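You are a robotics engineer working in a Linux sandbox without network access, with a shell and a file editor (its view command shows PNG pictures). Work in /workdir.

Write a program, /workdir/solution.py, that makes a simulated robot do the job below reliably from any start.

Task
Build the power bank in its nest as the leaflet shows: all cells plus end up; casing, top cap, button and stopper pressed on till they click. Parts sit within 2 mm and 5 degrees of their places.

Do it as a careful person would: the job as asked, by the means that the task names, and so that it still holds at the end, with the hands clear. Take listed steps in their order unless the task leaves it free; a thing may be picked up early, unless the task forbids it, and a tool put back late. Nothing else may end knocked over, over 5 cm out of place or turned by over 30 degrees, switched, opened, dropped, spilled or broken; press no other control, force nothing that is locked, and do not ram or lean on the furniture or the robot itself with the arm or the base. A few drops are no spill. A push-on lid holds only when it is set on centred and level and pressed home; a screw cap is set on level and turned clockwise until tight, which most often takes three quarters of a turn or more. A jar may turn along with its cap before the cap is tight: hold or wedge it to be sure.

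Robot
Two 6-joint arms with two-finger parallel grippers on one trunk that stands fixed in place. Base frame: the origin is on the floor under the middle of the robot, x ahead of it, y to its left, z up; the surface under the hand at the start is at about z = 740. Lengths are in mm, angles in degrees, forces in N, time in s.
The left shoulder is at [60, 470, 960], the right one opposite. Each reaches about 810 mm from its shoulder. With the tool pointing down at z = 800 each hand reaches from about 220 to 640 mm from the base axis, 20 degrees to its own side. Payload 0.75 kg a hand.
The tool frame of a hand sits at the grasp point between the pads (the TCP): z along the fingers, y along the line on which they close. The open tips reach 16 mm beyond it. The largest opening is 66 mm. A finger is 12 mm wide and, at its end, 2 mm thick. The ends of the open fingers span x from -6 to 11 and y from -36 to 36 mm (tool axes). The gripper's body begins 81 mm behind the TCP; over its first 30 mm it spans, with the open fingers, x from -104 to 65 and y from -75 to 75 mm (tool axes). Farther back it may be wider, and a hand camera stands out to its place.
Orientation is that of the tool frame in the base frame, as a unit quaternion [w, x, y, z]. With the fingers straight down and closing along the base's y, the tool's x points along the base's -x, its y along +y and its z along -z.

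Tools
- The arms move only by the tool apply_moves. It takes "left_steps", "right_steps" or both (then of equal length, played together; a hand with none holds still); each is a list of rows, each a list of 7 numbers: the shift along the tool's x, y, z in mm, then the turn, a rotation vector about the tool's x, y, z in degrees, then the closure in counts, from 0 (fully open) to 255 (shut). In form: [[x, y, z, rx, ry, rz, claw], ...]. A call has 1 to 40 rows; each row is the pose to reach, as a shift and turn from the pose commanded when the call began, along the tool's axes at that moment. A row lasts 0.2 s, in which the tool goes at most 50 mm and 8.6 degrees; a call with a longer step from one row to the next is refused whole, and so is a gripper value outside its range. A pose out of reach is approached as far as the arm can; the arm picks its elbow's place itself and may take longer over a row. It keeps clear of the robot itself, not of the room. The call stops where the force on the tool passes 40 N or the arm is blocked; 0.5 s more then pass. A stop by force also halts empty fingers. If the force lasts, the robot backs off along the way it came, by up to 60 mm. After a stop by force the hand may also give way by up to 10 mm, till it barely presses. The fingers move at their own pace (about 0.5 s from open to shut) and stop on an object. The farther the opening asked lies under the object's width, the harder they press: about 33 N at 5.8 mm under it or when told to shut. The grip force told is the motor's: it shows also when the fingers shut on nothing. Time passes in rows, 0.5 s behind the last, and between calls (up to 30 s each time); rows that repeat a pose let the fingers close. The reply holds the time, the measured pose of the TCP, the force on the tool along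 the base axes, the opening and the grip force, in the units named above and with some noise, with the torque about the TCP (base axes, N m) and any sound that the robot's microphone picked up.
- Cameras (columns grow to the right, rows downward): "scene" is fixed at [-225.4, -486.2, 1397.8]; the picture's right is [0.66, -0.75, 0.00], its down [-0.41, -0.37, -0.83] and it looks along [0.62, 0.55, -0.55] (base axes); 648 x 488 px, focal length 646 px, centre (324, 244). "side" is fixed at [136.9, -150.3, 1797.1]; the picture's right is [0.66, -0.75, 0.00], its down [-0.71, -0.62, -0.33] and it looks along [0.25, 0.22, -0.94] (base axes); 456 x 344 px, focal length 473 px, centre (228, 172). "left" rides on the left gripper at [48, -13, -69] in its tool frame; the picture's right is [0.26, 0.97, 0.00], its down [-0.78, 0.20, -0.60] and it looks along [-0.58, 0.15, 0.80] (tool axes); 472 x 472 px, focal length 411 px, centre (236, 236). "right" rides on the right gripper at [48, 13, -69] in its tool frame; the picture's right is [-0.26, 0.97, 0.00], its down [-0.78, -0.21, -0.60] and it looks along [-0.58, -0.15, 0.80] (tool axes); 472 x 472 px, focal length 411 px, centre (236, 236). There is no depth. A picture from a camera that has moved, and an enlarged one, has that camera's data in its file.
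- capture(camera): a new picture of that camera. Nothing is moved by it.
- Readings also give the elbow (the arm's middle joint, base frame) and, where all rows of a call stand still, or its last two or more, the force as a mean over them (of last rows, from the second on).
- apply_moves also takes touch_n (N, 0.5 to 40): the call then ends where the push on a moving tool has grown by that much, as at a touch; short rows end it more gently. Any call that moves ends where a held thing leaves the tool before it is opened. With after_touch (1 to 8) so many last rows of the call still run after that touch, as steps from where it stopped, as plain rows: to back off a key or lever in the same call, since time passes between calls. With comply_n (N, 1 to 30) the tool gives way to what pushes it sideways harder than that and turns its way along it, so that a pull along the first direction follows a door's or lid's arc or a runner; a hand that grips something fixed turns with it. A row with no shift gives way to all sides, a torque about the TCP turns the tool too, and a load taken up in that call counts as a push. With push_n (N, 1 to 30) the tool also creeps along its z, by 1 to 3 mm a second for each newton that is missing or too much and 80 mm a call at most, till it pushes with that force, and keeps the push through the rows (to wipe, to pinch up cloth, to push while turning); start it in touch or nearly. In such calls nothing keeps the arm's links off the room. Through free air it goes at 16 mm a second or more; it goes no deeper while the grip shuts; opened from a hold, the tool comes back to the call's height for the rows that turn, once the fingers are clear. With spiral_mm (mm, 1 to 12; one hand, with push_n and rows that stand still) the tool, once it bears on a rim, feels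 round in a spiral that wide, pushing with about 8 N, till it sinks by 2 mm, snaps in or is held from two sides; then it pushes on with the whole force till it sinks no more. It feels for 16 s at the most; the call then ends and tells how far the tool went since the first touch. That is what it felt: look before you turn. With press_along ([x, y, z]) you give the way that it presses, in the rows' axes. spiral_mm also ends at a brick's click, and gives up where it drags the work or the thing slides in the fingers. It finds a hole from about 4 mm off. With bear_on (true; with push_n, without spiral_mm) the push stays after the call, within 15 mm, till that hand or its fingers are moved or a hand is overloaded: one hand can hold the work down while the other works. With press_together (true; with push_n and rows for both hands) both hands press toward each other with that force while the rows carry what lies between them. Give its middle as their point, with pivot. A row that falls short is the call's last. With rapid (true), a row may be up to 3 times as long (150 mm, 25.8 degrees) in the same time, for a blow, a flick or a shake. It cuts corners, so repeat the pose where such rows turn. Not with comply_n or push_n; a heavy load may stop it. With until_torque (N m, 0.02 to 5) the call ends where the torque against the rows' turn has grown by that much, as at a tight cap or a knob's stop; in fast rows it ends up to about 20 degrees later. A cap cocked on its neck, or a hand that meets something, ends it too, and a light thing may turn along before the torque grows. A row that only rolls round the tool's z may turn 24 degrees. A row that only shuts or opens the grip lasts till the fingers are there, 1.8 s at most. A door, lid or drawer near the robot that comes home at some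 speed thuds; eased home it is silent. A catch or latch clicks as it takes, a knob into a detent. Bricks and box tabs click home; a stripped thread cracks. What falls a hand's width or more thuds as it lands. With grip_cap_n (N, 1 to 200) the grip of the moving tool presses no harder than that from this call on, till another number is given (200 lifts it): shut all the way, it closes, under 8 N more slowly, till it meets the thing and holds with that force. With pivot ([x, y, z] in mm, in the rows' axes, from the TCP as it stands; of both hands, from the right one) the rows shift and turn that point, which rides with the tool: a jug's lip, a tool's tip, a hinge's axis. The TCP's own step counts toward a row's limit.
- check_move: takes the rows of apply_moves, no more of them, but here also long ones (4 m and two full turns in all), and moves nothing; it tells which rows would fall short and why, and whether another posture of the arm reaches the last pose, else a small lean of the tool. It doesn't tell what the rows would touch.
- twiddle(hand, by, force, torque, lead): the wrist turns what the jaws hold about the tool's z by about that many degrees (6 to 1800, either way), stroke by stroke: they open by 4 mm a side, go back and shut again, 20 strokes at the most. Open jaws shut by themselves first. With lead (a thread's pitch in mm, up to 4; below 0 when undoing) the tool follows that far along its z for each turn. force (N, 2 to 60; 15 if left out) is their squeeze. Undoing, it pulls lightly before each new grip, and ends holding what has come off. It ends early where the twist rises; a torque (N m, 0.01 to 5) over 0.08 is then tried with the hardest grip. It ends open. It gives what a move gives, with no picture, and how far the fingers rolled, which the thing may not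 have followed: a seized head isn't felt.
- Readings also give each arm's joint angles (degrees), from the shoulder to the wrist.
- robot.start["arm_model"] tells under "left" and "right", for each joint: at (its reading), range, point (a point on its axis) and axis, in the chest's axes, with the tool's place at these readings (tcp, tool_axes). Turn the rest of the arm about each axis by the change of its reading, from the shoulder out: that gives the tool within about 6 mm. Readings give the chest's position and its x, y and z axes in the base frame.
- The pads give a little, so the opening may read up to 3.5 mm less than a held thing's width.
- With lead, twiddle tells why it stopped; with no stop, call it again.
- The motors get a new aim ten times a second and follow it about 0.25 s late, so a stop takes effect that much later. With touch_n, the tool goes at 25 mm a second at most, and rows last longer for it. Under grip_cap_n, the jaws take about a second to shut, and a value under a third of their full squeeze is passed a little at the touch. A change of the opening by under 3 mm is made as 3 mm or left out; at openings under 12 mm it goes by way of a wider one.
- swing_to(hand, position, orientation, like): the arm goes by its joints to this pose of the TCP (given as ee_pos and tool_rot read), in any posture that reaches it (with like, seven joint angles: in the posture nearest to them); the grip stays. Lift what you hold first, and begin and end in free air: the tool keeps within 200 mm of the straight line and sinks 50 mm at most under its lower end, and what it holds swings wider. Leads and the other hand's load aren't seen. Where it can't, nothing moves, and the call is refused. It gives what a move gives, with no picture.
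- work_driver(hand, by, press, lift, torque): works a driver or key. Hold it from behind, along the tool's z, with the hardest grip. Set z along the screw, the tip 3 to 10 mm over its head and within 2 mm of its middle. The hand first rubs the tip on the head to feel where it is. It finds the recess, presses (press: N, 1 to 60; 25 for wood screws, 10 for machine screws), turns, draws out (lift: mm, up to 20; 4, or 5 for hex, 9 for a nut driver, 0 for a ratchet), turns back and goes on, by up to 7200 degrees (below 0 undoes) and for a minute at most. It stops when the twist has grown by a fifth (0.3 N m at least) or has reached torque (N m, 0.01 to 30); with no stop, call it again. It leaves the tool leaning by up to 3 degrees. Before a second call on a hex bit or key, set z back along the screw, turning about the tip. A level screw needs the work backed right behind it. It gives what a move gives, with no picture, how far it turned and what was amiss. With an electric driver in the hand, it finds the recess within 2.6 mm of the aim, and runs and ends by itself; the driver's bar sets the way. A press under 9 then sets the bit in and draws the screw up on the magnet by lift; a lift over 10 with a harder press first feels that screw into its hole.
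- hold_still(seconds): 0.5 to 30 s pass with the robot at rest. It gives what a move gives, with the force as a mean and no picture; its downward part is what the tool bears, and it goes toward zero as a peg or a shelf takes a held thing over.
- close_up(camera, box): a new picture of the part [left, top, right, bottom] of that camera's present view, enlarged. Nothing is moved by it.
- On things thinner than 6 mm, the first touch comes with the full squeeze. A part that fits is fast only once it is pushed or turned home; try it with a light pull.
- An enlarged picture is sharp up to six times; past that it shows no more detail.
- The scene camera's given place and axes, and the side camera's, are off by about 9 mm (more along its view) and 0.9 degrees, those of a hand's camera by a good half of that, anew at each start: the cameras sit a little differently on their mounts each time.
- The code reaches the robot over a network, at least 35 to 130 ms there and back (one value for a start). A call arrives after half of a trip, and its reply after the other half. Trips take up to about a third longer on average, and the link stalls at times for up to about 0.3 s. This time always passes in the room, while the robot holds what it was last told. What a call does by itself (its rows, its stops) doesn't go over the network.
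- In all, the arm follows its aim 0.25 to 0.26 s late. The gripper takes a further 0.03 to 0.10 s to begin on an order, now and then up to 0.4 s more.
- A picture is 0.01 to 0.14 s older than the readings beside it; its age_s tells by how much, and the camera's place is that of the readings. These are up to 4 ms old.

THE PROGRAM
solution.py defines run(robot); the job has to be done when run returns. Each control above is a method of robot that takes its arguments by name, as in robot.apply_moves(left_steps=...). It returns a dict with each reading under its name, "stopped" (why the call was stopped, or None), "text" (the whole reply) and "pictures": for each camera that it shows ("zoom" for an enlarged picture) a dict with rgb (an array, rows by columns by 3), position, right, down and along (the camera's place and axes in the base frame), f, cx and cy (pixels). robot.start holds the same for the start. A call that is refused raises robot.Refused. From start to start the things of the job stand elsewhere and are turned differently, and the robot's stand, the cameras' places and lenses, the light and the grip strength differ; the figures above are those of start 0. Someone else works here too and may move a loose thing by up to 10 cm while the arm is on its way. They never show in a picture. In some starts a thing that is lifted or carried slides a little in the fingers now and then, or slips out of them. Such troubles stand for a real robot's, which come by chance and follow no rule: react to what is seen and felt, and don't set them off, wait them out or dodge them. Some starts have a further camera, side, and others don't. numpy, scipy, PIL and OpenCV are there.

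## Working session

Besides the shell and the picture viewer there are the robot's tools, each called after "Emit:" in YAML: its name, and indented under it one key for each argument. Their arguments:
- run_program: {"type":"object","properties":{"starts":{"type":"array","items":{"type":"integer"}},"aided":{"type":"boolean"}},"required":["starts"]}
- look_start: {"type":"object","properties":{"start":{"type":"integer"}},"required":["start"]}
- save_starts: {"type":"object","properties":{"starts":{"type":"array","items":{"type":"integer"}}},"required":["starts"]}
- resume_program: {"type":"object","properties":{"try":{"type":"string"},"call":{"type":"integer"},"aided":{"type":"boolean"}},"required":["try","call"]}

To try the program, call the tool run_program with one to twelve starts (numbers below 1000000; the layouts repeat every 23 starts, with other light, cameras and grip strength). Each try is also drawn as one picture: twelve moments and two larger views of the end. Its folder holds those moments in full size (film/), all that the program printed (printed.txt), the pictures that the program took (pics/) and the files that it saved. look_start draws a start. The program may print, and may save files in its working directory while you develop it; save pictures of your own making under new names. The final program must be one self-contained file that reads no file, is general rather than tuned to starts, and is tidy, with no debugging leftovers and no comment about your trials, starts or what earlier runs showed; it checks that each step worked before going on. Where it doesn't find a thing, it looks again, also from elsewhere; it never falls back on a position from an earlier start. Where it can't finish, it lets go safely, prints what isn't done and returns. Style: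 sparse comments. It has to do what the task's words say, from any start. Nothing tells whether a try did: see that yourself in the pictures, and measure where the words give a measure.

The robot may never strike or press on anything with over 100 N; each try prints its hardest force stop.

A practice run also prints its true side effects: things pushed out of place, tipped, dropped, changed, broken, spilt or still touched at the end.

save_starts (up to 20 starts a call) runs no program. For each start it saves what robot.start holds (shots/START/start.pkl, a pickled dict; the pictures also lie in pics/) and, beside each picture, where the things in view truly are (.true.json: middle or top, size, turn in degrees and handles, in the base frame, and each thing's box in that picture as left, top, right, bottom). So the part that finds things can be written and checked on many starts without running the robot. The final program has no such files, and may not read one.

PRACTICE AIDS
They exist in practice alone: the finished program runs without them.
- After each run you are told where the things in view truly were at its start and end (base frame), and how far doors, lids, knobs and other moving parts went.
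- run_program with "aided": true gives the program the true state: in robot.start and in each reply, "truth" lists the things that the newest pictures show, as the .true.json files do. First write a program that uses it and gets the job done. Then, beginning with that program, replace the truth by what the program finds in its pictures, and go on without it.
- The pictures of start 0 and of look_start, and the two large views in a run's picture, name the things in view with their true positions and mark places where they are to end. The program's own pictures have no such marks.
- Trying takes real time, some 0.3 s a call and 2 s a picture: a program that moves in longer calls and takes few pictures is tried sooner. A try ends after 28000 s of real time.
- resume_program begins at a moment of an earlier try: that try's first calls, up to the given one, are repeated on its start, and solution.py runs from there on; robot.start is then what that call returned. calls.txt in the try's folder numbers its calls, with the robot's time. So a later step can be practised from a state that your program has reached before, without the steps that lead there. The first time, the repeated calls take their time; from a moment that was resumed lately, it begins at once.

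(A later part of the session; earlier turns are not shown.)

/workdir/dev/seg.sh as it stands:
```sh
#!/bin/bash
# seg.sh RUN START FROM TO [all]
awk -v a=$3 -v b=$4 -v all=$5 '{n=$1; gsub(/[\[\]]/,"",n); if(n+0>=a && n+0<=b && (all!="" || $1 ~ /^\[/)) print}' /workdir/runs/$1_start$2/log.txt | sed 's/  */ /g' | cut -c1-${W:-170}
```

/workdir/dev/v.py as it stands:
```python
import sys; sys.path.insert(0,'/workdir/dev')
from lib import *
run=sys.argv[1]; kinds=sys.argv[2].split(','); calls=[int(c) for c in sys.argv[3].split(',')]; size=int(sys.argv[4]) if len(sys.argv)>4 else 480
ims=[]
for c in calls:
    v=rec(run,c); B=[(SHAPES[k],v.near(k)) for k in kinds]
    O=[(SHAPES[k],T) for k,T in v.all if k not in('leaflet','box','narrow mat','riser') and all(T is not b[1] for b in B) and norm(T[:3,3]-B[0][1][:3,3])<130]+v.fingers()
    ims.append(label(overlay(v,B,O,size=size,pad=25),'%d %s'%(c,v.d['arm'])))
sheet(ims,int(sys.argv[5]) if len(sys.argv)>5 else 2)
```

```bash
cd /workdir; W=165 dev/seg.sh 037 90 132 176 all | grep -v -E "DIP|locate" | cut -c1-135 | head -62; W=165 dev/seg.sh 037 86 459 483 all | grep -v -E "DIP|stack" | cut -c1-120 | head -24;  OMP_NUM_THREADS=1 timeout 200 python3 dev/v.py 037_start90 "green plate,bottom cap" 136,137,153,154,174,175 420 3; cp tmp/m1.png tmp/m2.png;  OMP_NUM_THREADS=1 timeout 200 python3 dev/v.py 037_start86 "red plate,orange holder" 458,459,465,466,482,483 420 3
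```

```text
[132] stack 2 s0.36 n656 guide [ 0.2 0.1 -0.2] [-0. -0.3 -0. ] l [-0.2 0.8 0.7 0.2 0. -0. ] r [-1.3 0.3 2.5 0.4 -0. 0.1]
[132] LOOK green plate h [14.7 15.4] off [[1.2, 1.2], [1.2, 1.2]]
 133 t269 l n4 [438.3, 125.5, 784.7] F [6.2, -5.0, -1.9] w 21.8 5.2 
 134 t270 l n1 [438.6, 125.5, 785.4] F [-3.1, 3.0, -1.4] w 21.8 5.0 
 135 t271 l n4 [437.0, 126.6, 778.9] F [0.3, 0.1, 2.1] w 21.8 5.2 
[137] stack 2 s0.34 n506 guide [ 0.3 2.2 -0.2] [-0. -0.4 0.1] l [ 0.1 0.8 1. 0.2 0.1 -0.1] r [-1.2 0.2 2.5 0.5 -0. 0.1]
[137] LOOK green plate h [5.6 4.4] off [[-2.8, -2.9], [-3.1, -3.1]]
 138 t273 l n4 [437.8, 125.9, 788.0] F [1.8, -1.2, -3.2] w 21.8 5.7 
 139 t274 l n0 [437.9, 125.8, 788.9] F [-3.8, 3.2, -1.0] w 21.8 5.1 
[141] stack 2 s0.35 n626 guide [ 0.2 3. -0.2] [-0. -0.9 -0.3] l [ 0.5 1. 1.2 0.2 0.2 -0.1] r [-1.2 0.1 2.5 0.5 0. 0.2]
[141] LOOK green plate h [15.4 15.7] off [[-1.6, -1.2], [-2.2, -2.2]]
 142 t276 l n3 [440.3, 126.9, 782.4] F [1.1, -1.2, 1.8] w 21.8 5.6 
 143 t276 l n1 [440.0, 126.7, 782.3] F [1.4, -0.8, -0.2] w 21.8 5.0 
 144 t277 l n1 [440.4, 127.2, 782.4] F [-1.0, 1.3, -0.9] w 21.8 4.9 
 145 t278 l n1 [440.4, 126.9, 782.5] F [-1.2, 0.8, -1.6] w 21.8 5.1 
 146 t279 l n1 [440.4, 126.8, 782.6] F [-0.3, 1.3, -0.3] w 21.8 5.0 
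 147 t280 l n1 [440.5, 126.7, 782.7] F [0.0, 0.2, -0.9] w 21.8 5.6 
 148 t280 l n1 [440.5, 126.6, 782.8] F [-0.7, 1.3, -0.1] w 21.8 5.4 
 149 t281 l n1 [440.5, 126.6, 782.9] F [0.2, 0.7, -1.9] w 21.8 5.3 
 150 t282 l n1 [440.5, 126.7, 782.8] F [-2.5, 3.5, -0.7] w 21.8 5.2 
 151 t283 l n1 [441.0, 126.9, 783.0] F [-1.6, 1.9, -1.0] w 21.8 4.8 
 152 t284 l n4 [439.7, 127.2, 778.1] F [-3.2, 2.7, 3.2] w 21.8 4.8 
[154] stack 2 s0.37 n491 guide [ 0.2 2.8 -0.2] [-0. -1. -0.3] l [ 0.2 0.9 1. 0.3 0.2 -0.1] r [-1.2 -0. 2.6 0.5 0.1 0.2]
[154] LOOK green plate h [9. 8.] off [[-3.0, -2.7], [-0.1, -0.0]]
 155 t286 l n3 [438.9, 127.8, 780.8] F [0.3, -0.5, -4.0] w 21.8 5.5 
 156 t287 l n0 [439.3, 127.3, 781.1] F [-0.7, 0.7, -0.5] w 21.8 4.9 
[158] stack 2 s0.37 n504 guide [ 0.2 3. -0.2] [-0.1 -1.2 -0.4] l [ 0.2 0.4 1.1 0.3 0.2 -0.1] r [-1.1 -0.1 2.6 0.5 0.1 0.2]
[158] LOOK green plate h [12.2 11.3] off [[-3.0, -2.6], [-1.1, -1.1]]
 159 t290 l n9 [441.9, 125.5, 783.3] F [-5.1, 4.9, 0.6] w 21.8 5.2 
 160 t291 l n1 [443.5, 123.6, 783.0] F [-2.0, 1.7, 2.0] w 21.8 5.5 
 161 t292 l n1 [443.4, 123.1, 783.0] F [-0.5, 0.6, -0.9] w 21.8 4.7 
 162 t292 l n1 [442.9, 123.3, 783.1] F [-4.0, 2.6, -0.8] w 21.8 5.2 
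 163 t293 l n1 [443.4, 123.7, 783.3] F [-1.3, 1.5, -0.7] w 21.8 5.5 
 164 t295 l n4 [442.2, 124.5, 778.8] F [-1.9, 1.4, 1.3] w 21.8 5.5 
[166] stack 2 s0.37 n533 guide [ 0.1 2.8 -0.2] [-0.1 -1.4 -0.4] l [ 0.5 0.9 0.9 0.4 0.2 -0.2] r [-1. -0.1 2.6 0.5 0.1 0.2]
[166] LOOK green plate h [8.6 9.2] off [[-0.5, -0.3], [0.7, 0.7]]
 167 t296 l n2 [441.1, 125.3, 780.7] F [0.7, -0.7, -3.5] w 21.8 5.4 
 168 t297 l n0 [441.0, 125.2, 781.0] F [-2.7, 2.0, -0.7] w 21.8 5.5 
[170] stack 2 s0.39 n533 guide [ 0.1 2.8 -0.2] [-0.1 -1.6 -0.3] l [ 0.6 0.8 1. 0.5 0.2 -0.2] r [-1. -0.2 2.6 0.5 0.1 0.2]
[170] LOOK green plate h [10.7 11.5] off [[-1.2, -1.0], [-0.9, -0.9]]
 171 t300 l n8 [440.5, 124.7, 783.4] F [-5.1, 6.1, 1.5] w 21.8 5.0 
 172 t301 l n1 [441.8, 123.4, 783.4] F [-4.5, 4.4, 1.6] w 21.8 5.3 
 173 t302 l n4 [440.9, 123.9, 778.8] F [-2.7, 2.4, 2.0] w 21.8 5.6 
[175] stack 2 s0.42 n509 guide [ 0.1 2.4 -0.2] [-0. -1.7 -0.3] l [ 0.8 0.8 1.1 0.5 0.2 -0.2] r [-1. -0.3 2.7 0.5 0.1 0.2]
[175] LOOK green plate h [8.4 9.2] off [[-1.4, -1.2], [0.0, -0.0]]
 176 t304 l n3 [439.6, 125.2, 781.1] F [0.1, -0.8, -4.2] w 21.4 4.4 
[459] locate red plate s0.70 n875 moved [ 0.2 0. -0.7 0.2 -0.9 0.1] [490.9 122.6 827.2] yaw -89.7 tilt 14.9 TRUE [491, 1
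[459] LOOK red plate h [2. 2.4] off [[0.2, 0.2], [2.1, 2.2]]
 460 t717 r n5 [487.5, 98.1, 841.9] F [7.2, 8.9, -3.7] w 17.9 3.9 
 461 t718 r n1 [485.7, 97.8, 840.5] F [6.0, 4.9, -0.8] w 17.9 4.0 
[461] LOWERED red plate True [2.1 2.8]
[461] ENTERED red plate 4.75 [2.1 2.8] low 1.5
 462 t718 r n1 [485.6, 97.9, 840.6] F [3.4, 5.8, -1.0] w 17.9 3.5 
 463 t719 r n1 [485.6, 97.6, 840.4] F [0.9, 1.0, -0.8] w 32.0 0.1 
 464 t721 r n6 [476.6, 69.4, 868.1] F [6.7, 5.6, -2.7] w 32.0 0.0 
[466] SEEN red plate z [-0. -0.2 5. 4.8] xy [[-0.2, 0.2], [0.3, -3.0]] TRUE [489, 125, 825] yaw -91 tilt 3
[466] SETTLE red plate
 467 t726 r n17 [253.1, -424.2, 993.7] F [3.4, 1.6, 0.8] w 66.0 0.0 
 468 t730 l n18 [487.7, 83.3, 860.5] F [-6.7, 6.4, -0.9] w 66.0 0.1 
 469 t731 l n0 [487.9, 83.3, 860.0] F [5.4, -4.3, 0.7] w 66.0 0.1 
 471 t732 l n1 [488.2, 83.3, 858.9] F [5.7, -5.2, 0.8] w 0.0 26.0 {'grip_cap_n': 200}
 472 t734 l n4 [488.1, 83.9, 848.8] F [1.7, -1.4, 1.9] w 0.0 25.6 
 473 t735 l n1 [488.0, 84.2, 848.5] F [2.8, -2.9, 0.2] w 0.0 25.4 
 474 t736 l n1 [488.2, 83.8, 848.1] F [4.8, -4.6, -1.1] w 0.0 25.6 
 475 t736 l n2 [488.2, 84.4, 844.8] F [-6.2, 6.1, 0.1] w 0.0 25.5 
 476 t737 l n2 [488.5, 84.6, 843.8] F [-2.9, 1.6, 1.1] w 0.0 25.7 
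 477 t739 l n4 [493.0, 87.0, 844.0] F [-8.4, 6.0, 0.8] w 0.0 25.9 
 478 t740 l n5 [492.5, 93.8, 881.5] F [-0.1, -0.2, -3.6] w 0.0 25.8 
 479 t744 l n15 [254.0, 433.4, 989.6] F [5.0, -1.4, 0.7] w 66.0 0.0 
 480 t748 r n18 [466.9, 81.7, 945.0] F [-9.0, -8.3, -1.7] w 66.0 0.0 
```

View /workdir/tmp/m2.png

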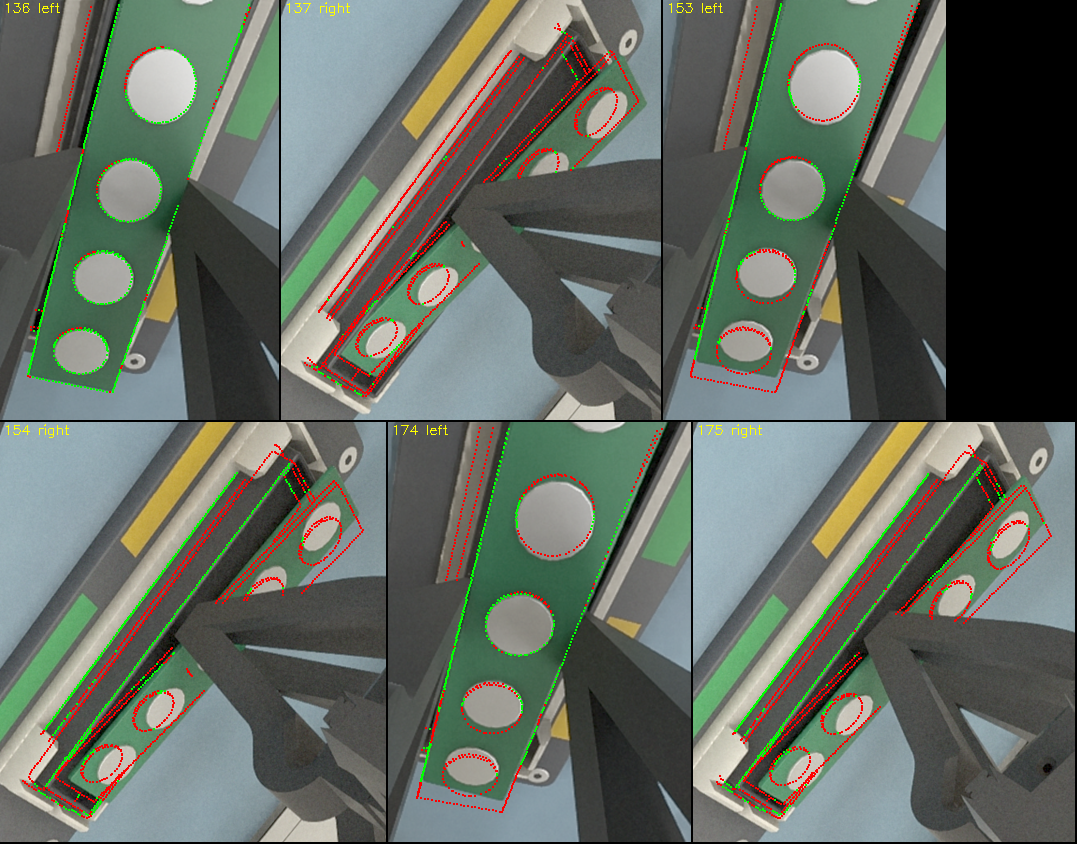

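View /workdir/tmp/m1.png

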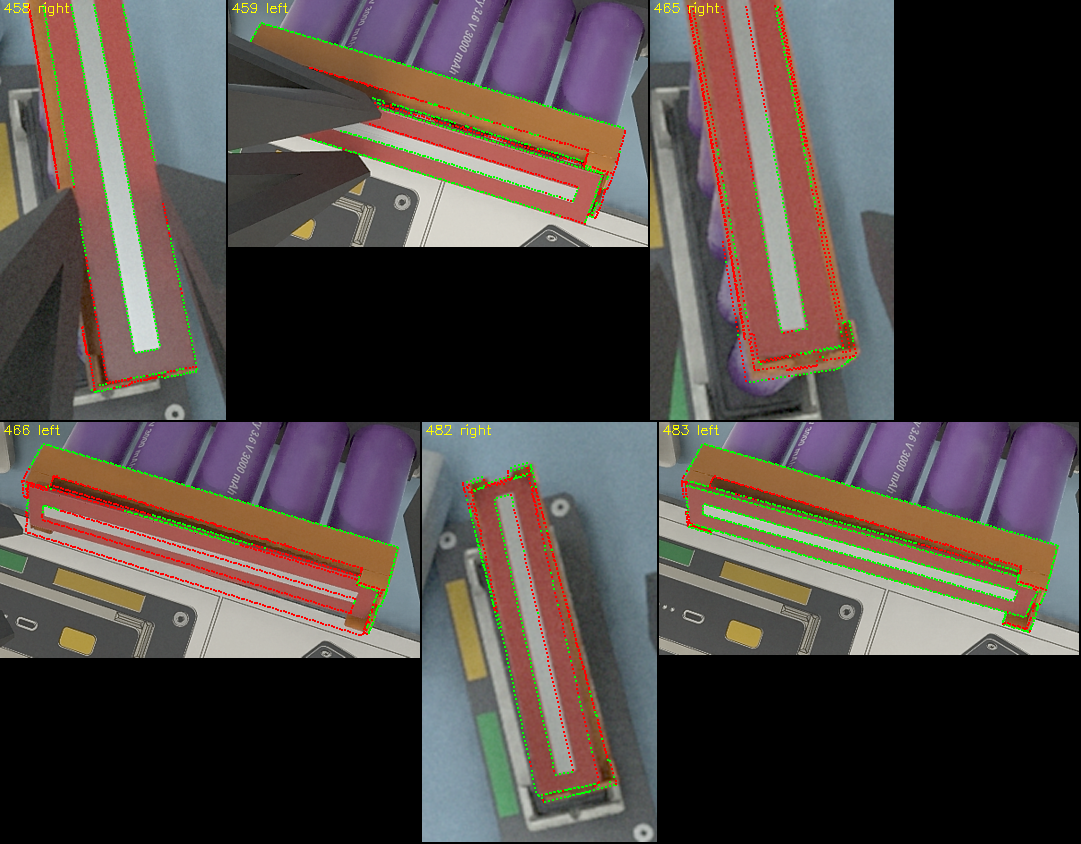

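```bash
cd /workdir; wc -l src/*.py; cat src/l_work.py
```

```text
   106 src/a_head.py
    89 src/b_mesh.py
   144 src/c_parts.py
   223 src/d_vision.py
    38 src/e_kin.py
   119 src/f_arm.py
    80 src/g_calib.py
   336 src/h_find.py
   276 src/i_plan.py
   188 src/j_rig.py
   317 src/k_job.py
   912 src/l_work.py
  2828 total


# ---------------------------------------------------------------- the steps of the leaflet

# A rim that a part meets at some height over its seat: the play there along and across the nest,
# how hard the part may be rubbed about on it, and whose rim it is.
Gate = collections.namedtuple('Gate', 'height play rub guide', defaults=(0, None))


class Step:
    """A part, what it goes on, its seat there, the gates on the way and how far off its seat it can sit.

    The fingertips can land at the height rim over the seat; the part may then still be spare too high.
    A flat part goes in at a slope (a turn about its own axes), one end or one long edge first.
    """

    def __init__(self, kind, base, seat, gates, loose=(0.35, 0.35), rim=-99, spare=0, slope=(0, 0, 0), clicks=False):
        self.kind, self.base, self.seat, self.gates, self.loose = kind, base, pose(seat), gates, loose
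        self.rim, self.spare, self.slope, self.clicks = rim, spare, np.array(slope, float), clicks


STEPS = [
    Step('bottom cap', 'nest', (0, 0, 0), [Gate(8.7, (0.6, 1.0), 4.5)], (0.5, 1.2)),
    Step('green plate', 'bottom cap', (0, 0, 4), [Gate(7, (1.0, 0.3))], rim=7, spare=2, slope=(0, 9, 0)),
    Step('black holder', 'bottom cap', (0, 0, 5.6), [Gate(5.4, (0.45, 0.45), 4.5)], rim=5.4, spare=1.5),
    *[Step('cell', 'black holder', (k * PITCH, 0, 0.8), [Gate(11.2, (0.6, 0.6))], (0.65, 0.65)) for k in range(-2, 3)],
    Step('orange holder', 'black holder', (0, 0, 56.1), [Gate(9.1, (0.7, 0.7), 2.2, 'cell')], (0.65, 0.65)),
    Step('red plate', 'orange holder', (0, 0, 10.25), [Gate(4.75, (0.55, 1.3))], rim=0, spare=4.6, slope=(14, 0, 0)),
    Step('board', 'orange holder', (0, 0, 11.85), [Gate(3.15, (0.55, 1.3))], slope=(12, 0, 0)),
    Step('casing', 'bottom cap', (0, 0, 4), [Gate(73, (0.8, 0.8), 0, 'orange holder'), Gate(13.6, (0.9, 0.9), 7.5, 'black holder'),
                                             Gate(7, (0.7, 0.7), 7.5)], (0.2, 0.2), clicks=True),
    Step('top cap', 'casing', (0, 0, 76.8), [Gate(5.2, (0.55, 0.55), 4.5)], (0.2, 0.2), rim=5.2, spare=2.2, clicks=True),
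    Step('button', 'top cap', (32, 0, 5.15), [Gate(4.9, (0.6, 0.6), 3)], rim=4.85, spare=2.2, clicks=True),
    Step('stopper', 'top cap', (-28, 0, 4.8), [Gate(5.2, (0.6, 0.6), 3)], rim=5.2, spare=2.2, clicks=True),
]
INSET = 2.5  # how far inside its gate the lower side of a sloping part comes down
PUSHES, RUBS = (8, 15, 22, 28, 33), (1.5, 2.2, 3, 4.5, 6, 7.5)
# Where a gate may truly be, from where the pictures have it.
BIASES = 0.3 * np.array(list(itertools.product(range(-8, 9), repeat=2)))


def sloped(kind, T, slope):
    """The pose T with one side raised, the other still on its level."""
    R = rot(slope)
    return T @ pose(np.abs(R[2, :2]) @ SHAPES[kind].hi[:2] * EZ, R)


def backed(T, distance):
    return T @ pose((0, 0, -distance))


def passing(offsets, play):
    """How likely a part at each of the offsets is to pass a gate, for each bias."""
    return np.exp(-0.5 * norm((offsets[:, None] - BIASES) / play) ** 2)


def feet_of(mesh):
    """The corners of a long part's underside, or the middle of a short one's."""
    return np.array([(x * mesh.hi[0], y * mesh.hi[1], 0) for x, y in CORNERS]) if mesh.hi[0] > 45 else np.zeros((1, 3))


class Stack:
    """How the parts built in, the arms and the load stand to the nest, from all pictures of one step.

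    Each has a nudge about a common origin; a part's nudge also moves what it carries, an arm's is its trim.
    """

    LOAD = -3

    def __init__(self, job, origin):
        self.job, self.origin, self.things, self.seen_from = job, pose(origin), [job.nest, *job.built], {}
        self.home, count = [thing.T for thing in self.things], len(self.things) + 3
        self.links, self.mean, self.cov = np.eye(count), np.zeros((count, 6)), np.eye(6 * count).reshape(count, 6, count, 6) * 1e-4
        for k, thing in enumerate(job.built, 1):
            self.links[k] += self.links[self.things.index(job.part(thing.step.base))]
            along, across = thing.step.loose
            self.cov[k, :, k] = self.here(thing.T, (along, across, 0.15), (0.3, 0.15, 0.8 * across))
        self.free = self.cov.copy()

    def here(self, T, shift, turn):
        """The covariance about the origin for a doubt along and about the axes of T."""
        A = np.c_[np.eye(6, 3), twists(T[:3, 3], np.eye(3), self.origin[:3, 3])]
        return A @ spread(shift, turn, T[:3, :3]) @ A.T

    def number(self, arm):
        return self.job.arms.index(arm) - 2

    def motion(self, nudge):
        return nudged(self.origin, nudge) @ inv(self.origin)

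    def motion_of(self, things):
        return self.motion(np.mean([self.links[self.things.index(thing)] @ self.mean for thing in things], 0))

    def place(self, nudges, shots=()):
        for thing, home, nudge in zip(self.things, self.home, self.links @ nudges):
            thing.T = self.motion(nudge) @ home
        for arm in self.job.arms:
            arm.trim = self.motion(nudges[self.number(arm)])
        for shot in shots:
            shot.place()

    def jog(self, arm):
        """A touch may have shifted the parts within their play, and bent the arm."""
        self.cov += 0.4 * self.free
        self.cov[self.number(arm), :, self.number(arm)] += spread(0.45, 0.1)

    def loosen(self):
        """Forgets how the parts lie within their play."""
        self.mean[:self.LOAD] = 0
        self.cov += 3 * self.free

    def search(self, shots, guides):
        """A first guess of the nudges that are still in much doubt, one after the other."""
        nudges = self.mean.copy()
        tasks = [(self.number(shot.arm), things, [shot], share)
                 for shot in shots for things, share in ((self.things, 1), (self.things[:1], 0.3))]
        for k in sorted({*range(1, len(self.things))[:1], *map(self.things.index, guides)} - {0}):
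            tasks.append((k, list(itertools.compress(self.things, self.links[:, k])), shots, 1))
        self.place(nudges, shots)
        for k, things, some, share in tasks:
            cov = self.cov[k, :, k] * share
            if cov[0, 0] + cov[1, 1] > 0.3:
                group = [(thing.mesh, inv(self.origin) @ thing.T) for thing in things]
                fit = Fit(some, group, self.origin, cov, self.job.hiding(things, some), count=400, rounds=3)
                nudges[k] += np.sign(k) * gap(fit.T, self.origin)
                self.place(nudges, shots)
        return nudges

    def look(self, shots, guides):
        """Takes in new shots; tells for each edge point of the guides and the last part how well it was found."""
        for shot in shots:
            doubt = min(0.05 + 0.08 * np.abs(shot.q - self.seen_from.get(shot.arm, np.inf)).max(), 1.5)
            self.cov[self.number(shot.arm), :, self.number(shot.arm)] += spread((doubt, doubt, doubt / 2), doubt / 5)
            self.seen_from[shot.arm] = shot.q
        nudges, things, links = self.search(shots, guides), list(self.things), self.links.copy()
        holder = next((arm for arm in self.job.arms if arm.load), None)
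        if holder:
            self.job.sight_load(holder, shots)
            things.append(holder.load)
            links[self.LOAD, self.number(holder)] = 1
            self.cov[self.LOAD] = self.cov[:, :, self.LOAD] = 0
            self.cov[self.LOAD, :, self.LOAD] = self.here(holder.tool(), (0.6, 0.4, 0.6), (1, 0.7, 0.5))
        prior = np.linalg.inv(self.cov.reshape(nudges.size, -1))
        for _ in range(2):
            rows = []
            for shot in shots:
                others = [*self.job.hiding(things, [shot]), *shot.fingers()]
                X, u, n, steps, body = visible_edges(shot, [thing.body() for thing in things], others, 1600)
                if len(X):
                    moves = links[body] - self.links[self.number(shot.arm)]
                    J = moves[:, :, None] * edge_jacobian(shot, X, n, self.origin[:3, 3])[:, None]
                    rows.append((J.reshape(len(X), -1), *edge_candidates(shot, u, n, steps, 4), body))
            if not rows:
                raise Trouble('the nest is out of sight')
            J, offset, score, body = (np.concatenate(x) for x in zip(*rows))
            step, found, H = match_edges(J, offset, score, np.zeros(nudges.size), prior, (nudges - self.mean).ravel(),
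                                         (1.6, 1.2, 0.9, 0.7, 0.6), 0.12)
            nudges += step.reshape(-1, 6)
            self.place(nudges, shots)
            if holder:
                holder.load.T = self.motion(step.reshape(-1, 6)[self.LOAD]) @ holder.tool() @ holder.grasp
                holder.grasp = inv(holder.tool()) @ holder.load.T
        nudges[self.LOAD] = 0
        self.mean, self.cov = nudges, np.linalg.inv(prior + H).reshape(self.cov.shape)
        return found[np.isin(body, [things.index(thing) for thing in (*guides, self.things[-1])])]


class Fitting:
    """Puts the part that an arm holds into its seat, while the other arm watches."""

    def __init__(self, job, step, leg):
        self.job, self.rig, self.step, self.leg, self.arm, self.thing = job, job.rig, step, leg, leg.arm, leg.arm.load
        self.place, self.axes, self.gate, self.clicks = job.seat(step), job.nest.T[:3, :3], step.gates[0], job.rig.clicks
        self.stack, self.watcher = Stack(job, self.place[:3, 3] + self.gate.height * EZ), None
        self.corners = feet_of(self.thing.mesh)
        level = apply(leg.end, self.corners)[:, 2]
        self.leading = level < level.min() + 2
        middle = apply(leg.end, self.corners[self.leading]).mean(0)
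        self.uphill = self.axes.T @ unit((leg.end[:3, 3] - middle) * (1, 1, 0)) * step.slope.any()
        self.rise = np.ptp(level)

    def guides(self):
        """The things that make up the present gate."""
        return [thing for thing in self.stack.things if thing.kind == (self.gate.guide or self.step.base)]

    def guided(self, T):
        """A planned pose, moved as the guides have turned out to lie."""
        return self.stack.motion_of(self.guides()) @ T

    def tool_at(self, height, aside=(0, 0, 0)):
        """The tool pose that has the part so high over its place."""
        return self.guided(shifted(self.leg.end, height * EZ + self.axes @ aside)) @ inv(self.arm.grasp)

    def points(self):
        """The part's leading corners in the tool frame."""
        return apply(self.arm.grasp, self.corners[self.leading])

    def offsets(self):
        """How far the leading corners are from their places, in the nest's axes."""
        return (apply(self.arm.tool(), self.points()) - apply(self.tool_at(0), self.points())) @ self.axes

    def height(self):
        return self.offsets()[:, 2]

    def lowest(self):
        """The height at which the fingertips land."""
        tips = apply(self.leg.end @ inv(self.arm.grasp), opened(FINGER_ENDS, self.leg.grasp.width))[:, 2].min()
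        return max(self.place[2, 3] + self.step.rim - tips, 0)

    def scene(self):
        T = self.arm.tool() @ self.arm.grasp if self.arm.load else self.thing.T
        return np.r_[box_of(*self.job.part(self.step.base).body()), box_of(self.thing.mesh, T)]

    def look(self, arm=None, clear=False):
        """Looks with the working hand and the watching hand, or with one hand alone; clear: nothing touches the stack."""
        shots = [self.rig.shot(arm or self.arm)]
        if self.watcher and not arm:
            shots.append(self.rig.shot(self.watcher, self.scene()))
        for _ in range(2):
            found = self.stack.look(shots, self.guides())
            if len(shots) < 2 or len(found) < 100 or found.mean() > 0.12:
                return shots
            self.stack.loosen()
        if clear:
            raise Lost('the %s is not in its place' % self.guides()[0].kind)
        return shots

    def approach(self):
        job, arm, rig = self.job, self.arm, self.rig
        others = [thing for thing in job.built if thing.kind == self.thing.kind]
        away = -4 * sum(np.sign(x) for thing in others if abs(x := (inv(self.place) @ thing.T)[0, 3]) < 1.5 * PITCH)
        tops = [box_of(*thing.body())[:, 2].max() - self.place[2, 3] for thing in self.stack.things if thing not in others]
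        entry = max(self.gate.height, *tops)
        job.travel(arm, arm.joints(reachable(arm, self.tool_at(entry + 21, (away, -32, 0)))))
        rig.anchor(arm)
        self.look()
        rig.line(arm, self.tool_at(entry + 17, (away, 0, 0)), 12)
        rig.line(arm, self.tool_at(entry + 7, (away / 4, 0, 0)), 5)
        self.watcher = job.watch(arm, self.scene())
        if job.check_poles(self.thing, self.look(clear=True)):
            arm.grasp = inv(arm.tool()) @ self.thing.T
            raise Trouble('the cell is upside down')

    def descend(self, height):
        """Goes down in short stretches that keep the part on its line."""
        start = self.height().mean()
        for level in np.linspace(start, height, int(abs(start - height) / 14) + 2)[1:]:
            self.rig.line(self.arm, self.tool_at(level, INSET * self.uphill), 5, free=False)
            if level > height:
                box = apply(self.arm.grasp, box_of(self.thing.mesh, ALONE))
                self.rig.steer(self.arm, self.tool_at(level), box, (1.2, 1.2, 3), 3, self.axes)
        if start - height > 20:
            self.look()

    def try_gate(self, aside):
        """Aims the part at the gate and dips it; where it lands on the rim, feels round. Tells whether it is through."""
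        arm, rig, gate = self.arm, self.rig, self.gate
        depth = max(gate.height - 3.5, self.lowest() - 0.5)
        inside = max(gate.height - 1.9, 0.65 * gate.height + 0.35 * self.lowest())
        q = arm.joints(self.tool_at(gate.height, aside + INSET * self.uphill))
        arc = arm.motion(q, self.points()).mean(0)[:, 1]
        axes = self.axes - np.outer(EZ, arc @ self.axes / arc[2]) * (1, 1, 0)
        tolerance = np.where(self.leading[:, None], (*gate.play, 1.1), (9, 1.4, self.rise / 3.5))
        if rig.steer(arm, arm.tool(q + SHOULDER * 2.5 / arc[2]), apply(arm.grasp, self.corners), tolerance, 10, axes) > 3:
            return False
        rig.dip(arm, self.points().mean(0), self.height().mean() - depth)
        if self.height().max() > inside and gate.rub:
            middle = self.tool_at(self.height().mean(), aside)
            rig.bear(arm, middle, self.points().mean(0), 5)
            for sideways in RUBS:
                if sideways <= gate.rub and self.height().mean() > inside:
                    rig.rub(arm, middle, self.points().mean(0), 5, sideways)
        elif self.height().min() > inside:
            rig.dip(arm, self.points().mean(0), self.height().mean() - depth + 2.2)
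< truncated lines 289-632 >
...rake(thing, leg) else leg
                    if self.rake(thing, waiting):
                        thing.can_wait = False
                        return None
        leg = self.best_leg(due, False)
        if self.rake(due[0], leg):
            return None
        if not leg:
            self.lose(due[0])
        return leg

    def look_over(self, arm, thing, hold):
        """Takes the arm to where it sees the whole thing, near to where it will grip it."""
        room, X = self.room(), box_of(*thing.body())
        is_long = thing.mesh.hi[0] > 45
        shifts = itertools.product((45, 60, 30) if is_long else (0, 20, -15), (0, 20, -20) if is_long else (40, -40, 25, -25), (-55, -80))
        T = reachable(arm, shifted(thing.T @ hold @ pose(list(shifts)), 15 * EZ))
        for share in (0.85, 0.45):
            q = self.viewpoints(arm, T, X, room, share)
            if not len(q):
                q = self.viewpoints(arm, orbit(arm, thing.middle(), (140, 240), (0, 45)), X, room, share)
                q = q[np.argsort(np.abs(q - arm.joints(thing.T @ hold)).max(1))]
            if len(q):
                arm.opening = 66
                return self.travel(arm, q[0], room)
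        self.travel(arm, arm.joints(T[0]), room)

    def pick(self, leg):
        """Takes the thing up, unless a close look shows that the plan no longer holds."""
        arm, rig, thing = leg.arm, self.rig, leg.thing
        thing.T = leg.start
        self.look_over(arm, thing, leg.hold)
        rig.anchor(arm)
        shots = [rig.shot(arm)]
        poses = [thing.T, thing.turned(HALF_TURN)][:1 + (thing.kind in ('board', 'top cap'))]
        cov = spread((2, 2, 1.2), 3 if thing.kind in SMALL else (1, 1, 2))
        fit = max((self.locate(thing, shots, cov, T) for T in poses), key=lambda fit: fit.score)
        if fit.score < LEAST_SCORE / (1 + self.misses(thing)):
            self.lose(thing)
        change, thing.T = gap(fit.T, thing.T), fit.T
        if self.check_poles(thing, shots) or norm(change[:3]) > 5 or norm(change[3:]) > 8:
            return
        near = reachable(arm, backed(thing.T @ leg.hold, 24))
        if norm(gap(near, arm.tool())[3:]) < 10:
            rig.line(arm, near, 18, wait=1)
        else:
            self.travel(arm, arm.joints(near), self.room([thing]))
        shots.append(rig.shot(arm))
        again = self.refit(thing, shots[1:], spread(1, 1))
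        if again.points > 60 and again.score < 0.4 * fit.score:
            self.lose(thing)
        thing.T = self.refit(thing, shots, spread(1, (0.5, 0.5, 1))).T
        self.grasp(leg)

    def grasp(self, leg):
        """Closes the fingers on a thing that they stand just over; a thin plate on the bare table is scraped up."""
        arm, rig, thing = leg.arm, self.rig, leg.thing
        goal, scraped = thing.T @ leg.hold, thing.kind in THIN and apply(leg.grasp.T, FINGER_ENDS)[:, 2].min() > 0
        rig.grip(arm, leg.opening)
        rig.line(arm, backed(goal, 1), 6)
        points = opened(TIPS, leg.opening) if thing.kind in THIN else TIP[None]
        rig.steer(arm, goal, points, (1.5, 1.0, 0.6), 8, levelled(goal, 0)[:3, :3])
        if scraped:
            rig.land(arm, TIP)
        taken = inv(arm.tool()) @ thing.T
        for _ in range(5):
            rig.grip(arm, 0, scraped, grip_cap_n=GRIPS.get(thing.kind, HARD_GRIP))
            if arm.squeeze > 2.5 and arm.width < leg.grasp.width + 1.5:
                break
        if not holds(arm, leg.grasp):
            rig.grip(arm, leg.opening)
            self.withdraw(arm)
            arm.shunned.append(goal)
            self.lose(thing)
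        self.loose.remove(thing)
        arm.load, arm.grasp, self.leg = thing, squared(taken, leg.grasp), leg

    def sight_load(self, arm, shots):
        """Sees how the load sits in the fingers."""
        thing = arm.load
        thing.T = arm.tool() @ arm.grasp
        cov = spread((1, 0.6, 1), (2 if thing.kind in THIN else 0.7, 1.5, 0.8), arm.tool()[:3, :3])
        fit = self.locate(thing, shots, cov, arm.tool() @ squared(arm.grasp, self.leg.grasp))
        if thing.kind in SMALL and fit.score < 0.35:
            fit = max(fit, self.locate(thing, shots, spread(1.2, 6)), key=lambda fit: fit.score)
        if thing.kind == 'cell' and len(shots) > 1 and fit.score < 0.55:
            top = apply(fit.T, 60 * EZ)
            tilted = [pose(top, rot(tilt * arm.tool()[:3, 1])) @ pose(-top) @ fit.T for tilt in (-9, -4.5, 4.5, 9)]
            fit = max([fit] + [self.refit(thing, shots, cov, T) for T in tilted], key=lambda fit: fit.score)
        if fit.points > 60 and fit.score < 0.17:
            self.leg.failures += 2
            raise Trouble('the %s is not seen in the hand' % thing.kind)
        thing.T, arm.grasp = fit.T, inv(arm.tool()) @ fit.T

    def watch(self, worker, X):
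        """Brings the other arm to where it sees the points X, best from the front; None if there is no such place."""
        arm, room, front = self.other(worker), self.room(), bearing(self.nest.T[:3, 1])
        low = Room(self.heights(), np.where(norm(GRID_POINTS - X.mean(0)[:2]) < 62, TABLE, self.heights()))
        for share, leeway, slants in ((0.85, 60, (42, 64)), (0.6, 100, (25, 64)), (0.4, 180, (15, 70))):
            T = np.r_[orbit(arm, X.mean(0), (210, 320 + leeway), slants, (front - leeway, front + leeway), 12000), arm.tool()[None]]
            q = self.viewpoints(arm, T, X, low, share)
            q = q[between_arms(arm, q, worker) > 55]
            sight = X.mean(0) - (arm.tool(q) @ arm.lens())[:, :3, 3]
            rays, hand = unit(sight[:, None] + X - X.mean(0)), apply(worker.tool(), HAND_BALLS[4:, :3]) - X[:, None]
            hidden = (norm(np.cross(rays[:, :, None], hand)) < 0.8 * HAND_BALLS[4:, 3]).any(-1).mean(-1)
            cost = (2 * hidden + norm(sight) / 150 + (np.degrees(np.arcsin(unit(sight * (1, 1, 0)) @ self.nest.T[:3, 0])) / 35) ** 2
                    + ((angle(sight, -EZ) - 54) / 14) ** 2 + np.minimum(np.abs(q - arm.q).max(1), 40) / 60 + strain(q) / 3)
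            for best in q[np.argsort(cost)[:12]]:
                if np.abs(best - arm.q).max() < 0.01:
                    return arm
                try:
                    path = self.rig.course(arm, best, room)
                except Trouble:
                    continue
                if between_arms(arm, path, worker).min() > 30:
                    arm.opening = 66
                    self.rig.follow({arm: path}, wait=1)
                    return arm

    def fingertip(self, path, axes, room):
        """The best way to take the shut fingertips along a path: its cost, the arm, the first tool pose and the point that touches."""
        turns, options = np.array(list(itertools.product(range(0, 360, 15), range(-55, 56, 5))), float), []
        R = about(2, bearing(axes[:, 0]) + turns[:, 0]) @ DOWN @ about(1, turns[:, 1])
        points = TIP + 4.5 * np.outer(np.clip(-R[:, 2, 0] / 0.08, -1, 1), EX)
        T = pose(np.array(path)[:, None] - (R @ points[..., None])[..., 0], R)
        for arm in self.arms:
            cost = rate_tool(arm, T, np.zeros(T.shape[:2]), room)[0].max(0) + (turns[:, 1] / 25) ** 2 + np.abs(R[:, :, 1] @ axes[:, 0])
            cost += np.nan_to_num(np.abs(arm.joints(T[0]) - arm.q).max(1)) / 100
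            options.append((cost.min(), arm, T[0, cost.argmin()], points[cost.argmin()]))
        return min(options, key=lambda option: option[0])

    def hover(self, arm, T):
        arm.opening = 66
        self.travel(arm, arm.joints(reachable(arm, shifted(T, 18 * EZ))))
        self.rig.anchor(arm)

    def set_on(self, arm, T, point):
        """Shuts the fingers and lowers a point on them onto what lies under it at the tool pose T."""
        rig, q = self.rig, arm.joints(T)
        over = arm.tool(q + SHOULDER * 4.8 / arm.motion(q, point[None])[0, 2, 1])
        rig.grip(arm, 0, grip_cap_n=HARD_GRIP)
        rig.line(arm, over, 5)
        rig.steer(arm, over, point[None], (0.7, 0.7, 1), 6)
        rig.land(arm, point)

    def rake(self, thing, leg):
        """Drags a long part to a better place under a fingertip, unless the leg grips it well; tells whether it did."""
        low, high = np.sort(box_of(*thing.body())[:, 2])[[0, -1]] - TABLE
        if leg and not leg.askew or thing.mesh.hi[0] < 45 or self.raked[thing.kind] > 2 or low > 10 or high > 45 or self.in_nest(thing):
            return False
        room = self.room([thing])
        drags = list(drags_of(thing, room))
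        stations = [Station(twins_of(thing.kind, T), norm(end - start) / 80) for start, end, T in drags]
        if stations:
            rate_stations(self.arms, thing.kind, grasps_of(thing.kind), stations, room)
        for k in np.argsort([station.cost.min() for station in stations])[:25]:
            start, end, moved = drags[k]
            cost, arm, T, point = self.fingertip([start, (start + end) / 2, end], thing.T[:3, :3], room)
            if np.isfinite(cost + stations[k].cost.min()):
                self.raked[thing.kind] += 1
                self.hover(arm, T)
                self.set_on(arm, T, point)
                self.rig.dip(arm, point, 3.5)
                thing.T, self.stale = moved, True
                self.rig.line(arm, shifted(arm.tool(), end - start - 3.5 * EZ), 4, free=False)
                self.rig.line(arm, shifted(arm.tool(), 25 * EZ), 6, free=False)
                return True
        return False

    def withdraw(self, arm):
        """Backs an empty hand out the way it came."""
        self.rig.line(arm, reachable(arm, backed(arm.tool(), 40)), 10, free=False)

    def rise(self, arm):
        """Lifts the hand and its load straight up till they are clear of everything under them."""
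        room = self.room()
        need = np.clip(22 - room.over(room.tight, arm.tool(), hand_points(arm)), 0, 110)
        if need > 8:
            self.rig.line(arm, shifted(arm.tool(), max(need, 25) * EZ), 8, free=False)

    def let_go(self, arm, opening, push_on=False):
        """Opens the fingers, with or without a push, and backs away; the load is a loose thing again."""
        thing = arm.load
        thing.T = arm.tool() @ arm.grasp
        if not push_on:
            self.rig.grip(arm, arm.opening)
        arm.load = None
        self.loose.append(thing)
        self.rig.grip(arm, opening, push_on)
        self.withdraw(arm)

    def put_down(self, leg):
        """Sets the load on the table, to be taken again later or in another way."""
        arm, rig, thing = leg.arm, self.rig, leg.thing
        self.travel(arm, arm.joints(reachable(arm, shifted(leg.end, 25 * EZ) @ inv(arm.grasp))))
        self.sight_load(arm, [rig.shot(arm)])
        rig.line(arm, shifted(leg.end, 4 * EZ) @ inv(arm.grasp), 8)
        rig.line(arm, shifted(leg.end, -1.5 * EZ) @ inv(arm.grasp), 2.5, free=False)
        self.let_go(arm, leg.release)
        thing.T = pose((*thing.T[:2, 3], leg.end[2, 3]), leg.end[:3, :3])
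        thing.examined, thing.can_wait = thing.kind not in SMALL, True

    def abandon(self, arm):
        """Opens the hand just over a free spot, or else just over what is under it, whatever it may still hold."""
        heights, T = self.heights(), arm.tool()
        room, points = Room(heights), hand_points(arm)
        drop = apply(T, points)[:, 2].min() - T[2, 3]
        spots = self.spots(heights, 40, (T[:2, 3] + (350, 150 * arm.side)) / 2, most=16)
        for yaw, spot in itertools.product((0, 30, -30, 70, -70), spots):
            low = pose(spot + (4 - drop) * EZ, about(2, yaw) @ T[:3, :3])
            if np.isfinite(strain(arm.joints(low))) and room.over(room.wide, low, points) > 2:
                self.travel(arm, arm.joints(reachable(arm, shifted(low, 25 * EZ))))
                break
        self.rig.line(arm, shifted(arm.tool(), (4 - room.over(room.tight, arm.tool(), points)) * EZ), 6, free=False)
        arm.load, self.stale = None, True
        self.rig.grip(arm, min(arm.width + 20, 66))
        self.rise(arm)

    def deliver(self, leg):
        """Takes the load to its seat or to the table; plans anew if it has slid in the fingers or did not go in."""
        arm, thing = leg.arm, leg.thing
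        self.rise(arm)
        if arm.width < 0.25:
            arm.load = None
            raise Lost('the %s has slipped out' % thing.kind)
        if not holds(arm, leg.grasp) or leg.failures > 3:
            return self.abandon(arm)
        self.sight_load(arm, [self.rig.shot(arm)])
        slide = gap(inv(arm.grasp), leg.grasp.T)
        if leg.failures or self.stale or norm(slide[:3]) > 4 or norm(slide[3:]) > 6:
            due = thing.kind == self.steps_left()[0].kind and not any(map(self.in_nest, self.loose))
            twisted = angle(arm.grasp[:3, :3] @ leg.grasp.T[:3, 1], EY) > 14 and not KINDS[thing.kind].is_round
            self.leg = self.route(thing, aside=not due or twisted or self.stale or leg.failures > 1, held=leg)
            if not self.leg:
                return self.abandon(arm)
            self.leg.failures, leg = leg.failures, self.leg
        leg.failures += 1
        with shunning(arm, leg.end @ inv(arm.grasp)):
            if leg.last:
                Fitting(self, self.steps_left()[0], leg).run()
            else:
                self.put_down(leg)

    def steady(self):
        """Gets an arm that was stopped into free air, where its commanded pose can be set again."""
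        for arm in self.arms:
            if not arm.aim_known:
                self.rise(arm)
                self.rig.anchor(arm)

    def advance(self):
        self.steady()
        unknown = [thing for thing in self.loose if not thing.examined]
        if any(arm.load for arm in self.arms):
            self.deliver(self.leg)
        elif self.stale:
            self.survey()
            self.stale = False
        elif unknown:
            self.examine(unknown[0])
        elif leg := self.choose():
            with shunning(leg.arm, leg.start @ leg.hold):
                self.pick(leg)

    def build(self):
        setbacks = 0
        while self.steps_left() and self.rig.time < PATIENCE:
            try:
                self.advance()
            except Exception as trouble:
                self.stale |= type(trouble) is not Trouble
                setbacks += 1
                if setbacks > 30:
                    raise

    def finish(self):
        """Lets go of anything held and takes both hands clear."""
        self.steady()
        for arm in self.arms:
            if arm.load:
                self.rise(arm)
                self.abandon(arm)
        for arm in sorted(self.arms, key=lambda arm: -arm.tool()[2, 3]):
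            self.park(arm, self.room())


def run(robot):
    job = Builder(robot)
    for stage in (job.build, job.finish):
        try:
            stage()
        except Exception as trouble:
            print('Gave up:', trouble)
    for note in job.doubts + ['the %s is not built in' % step.kind for step in job.steps_left()]:
        print('Not done:', note)
```

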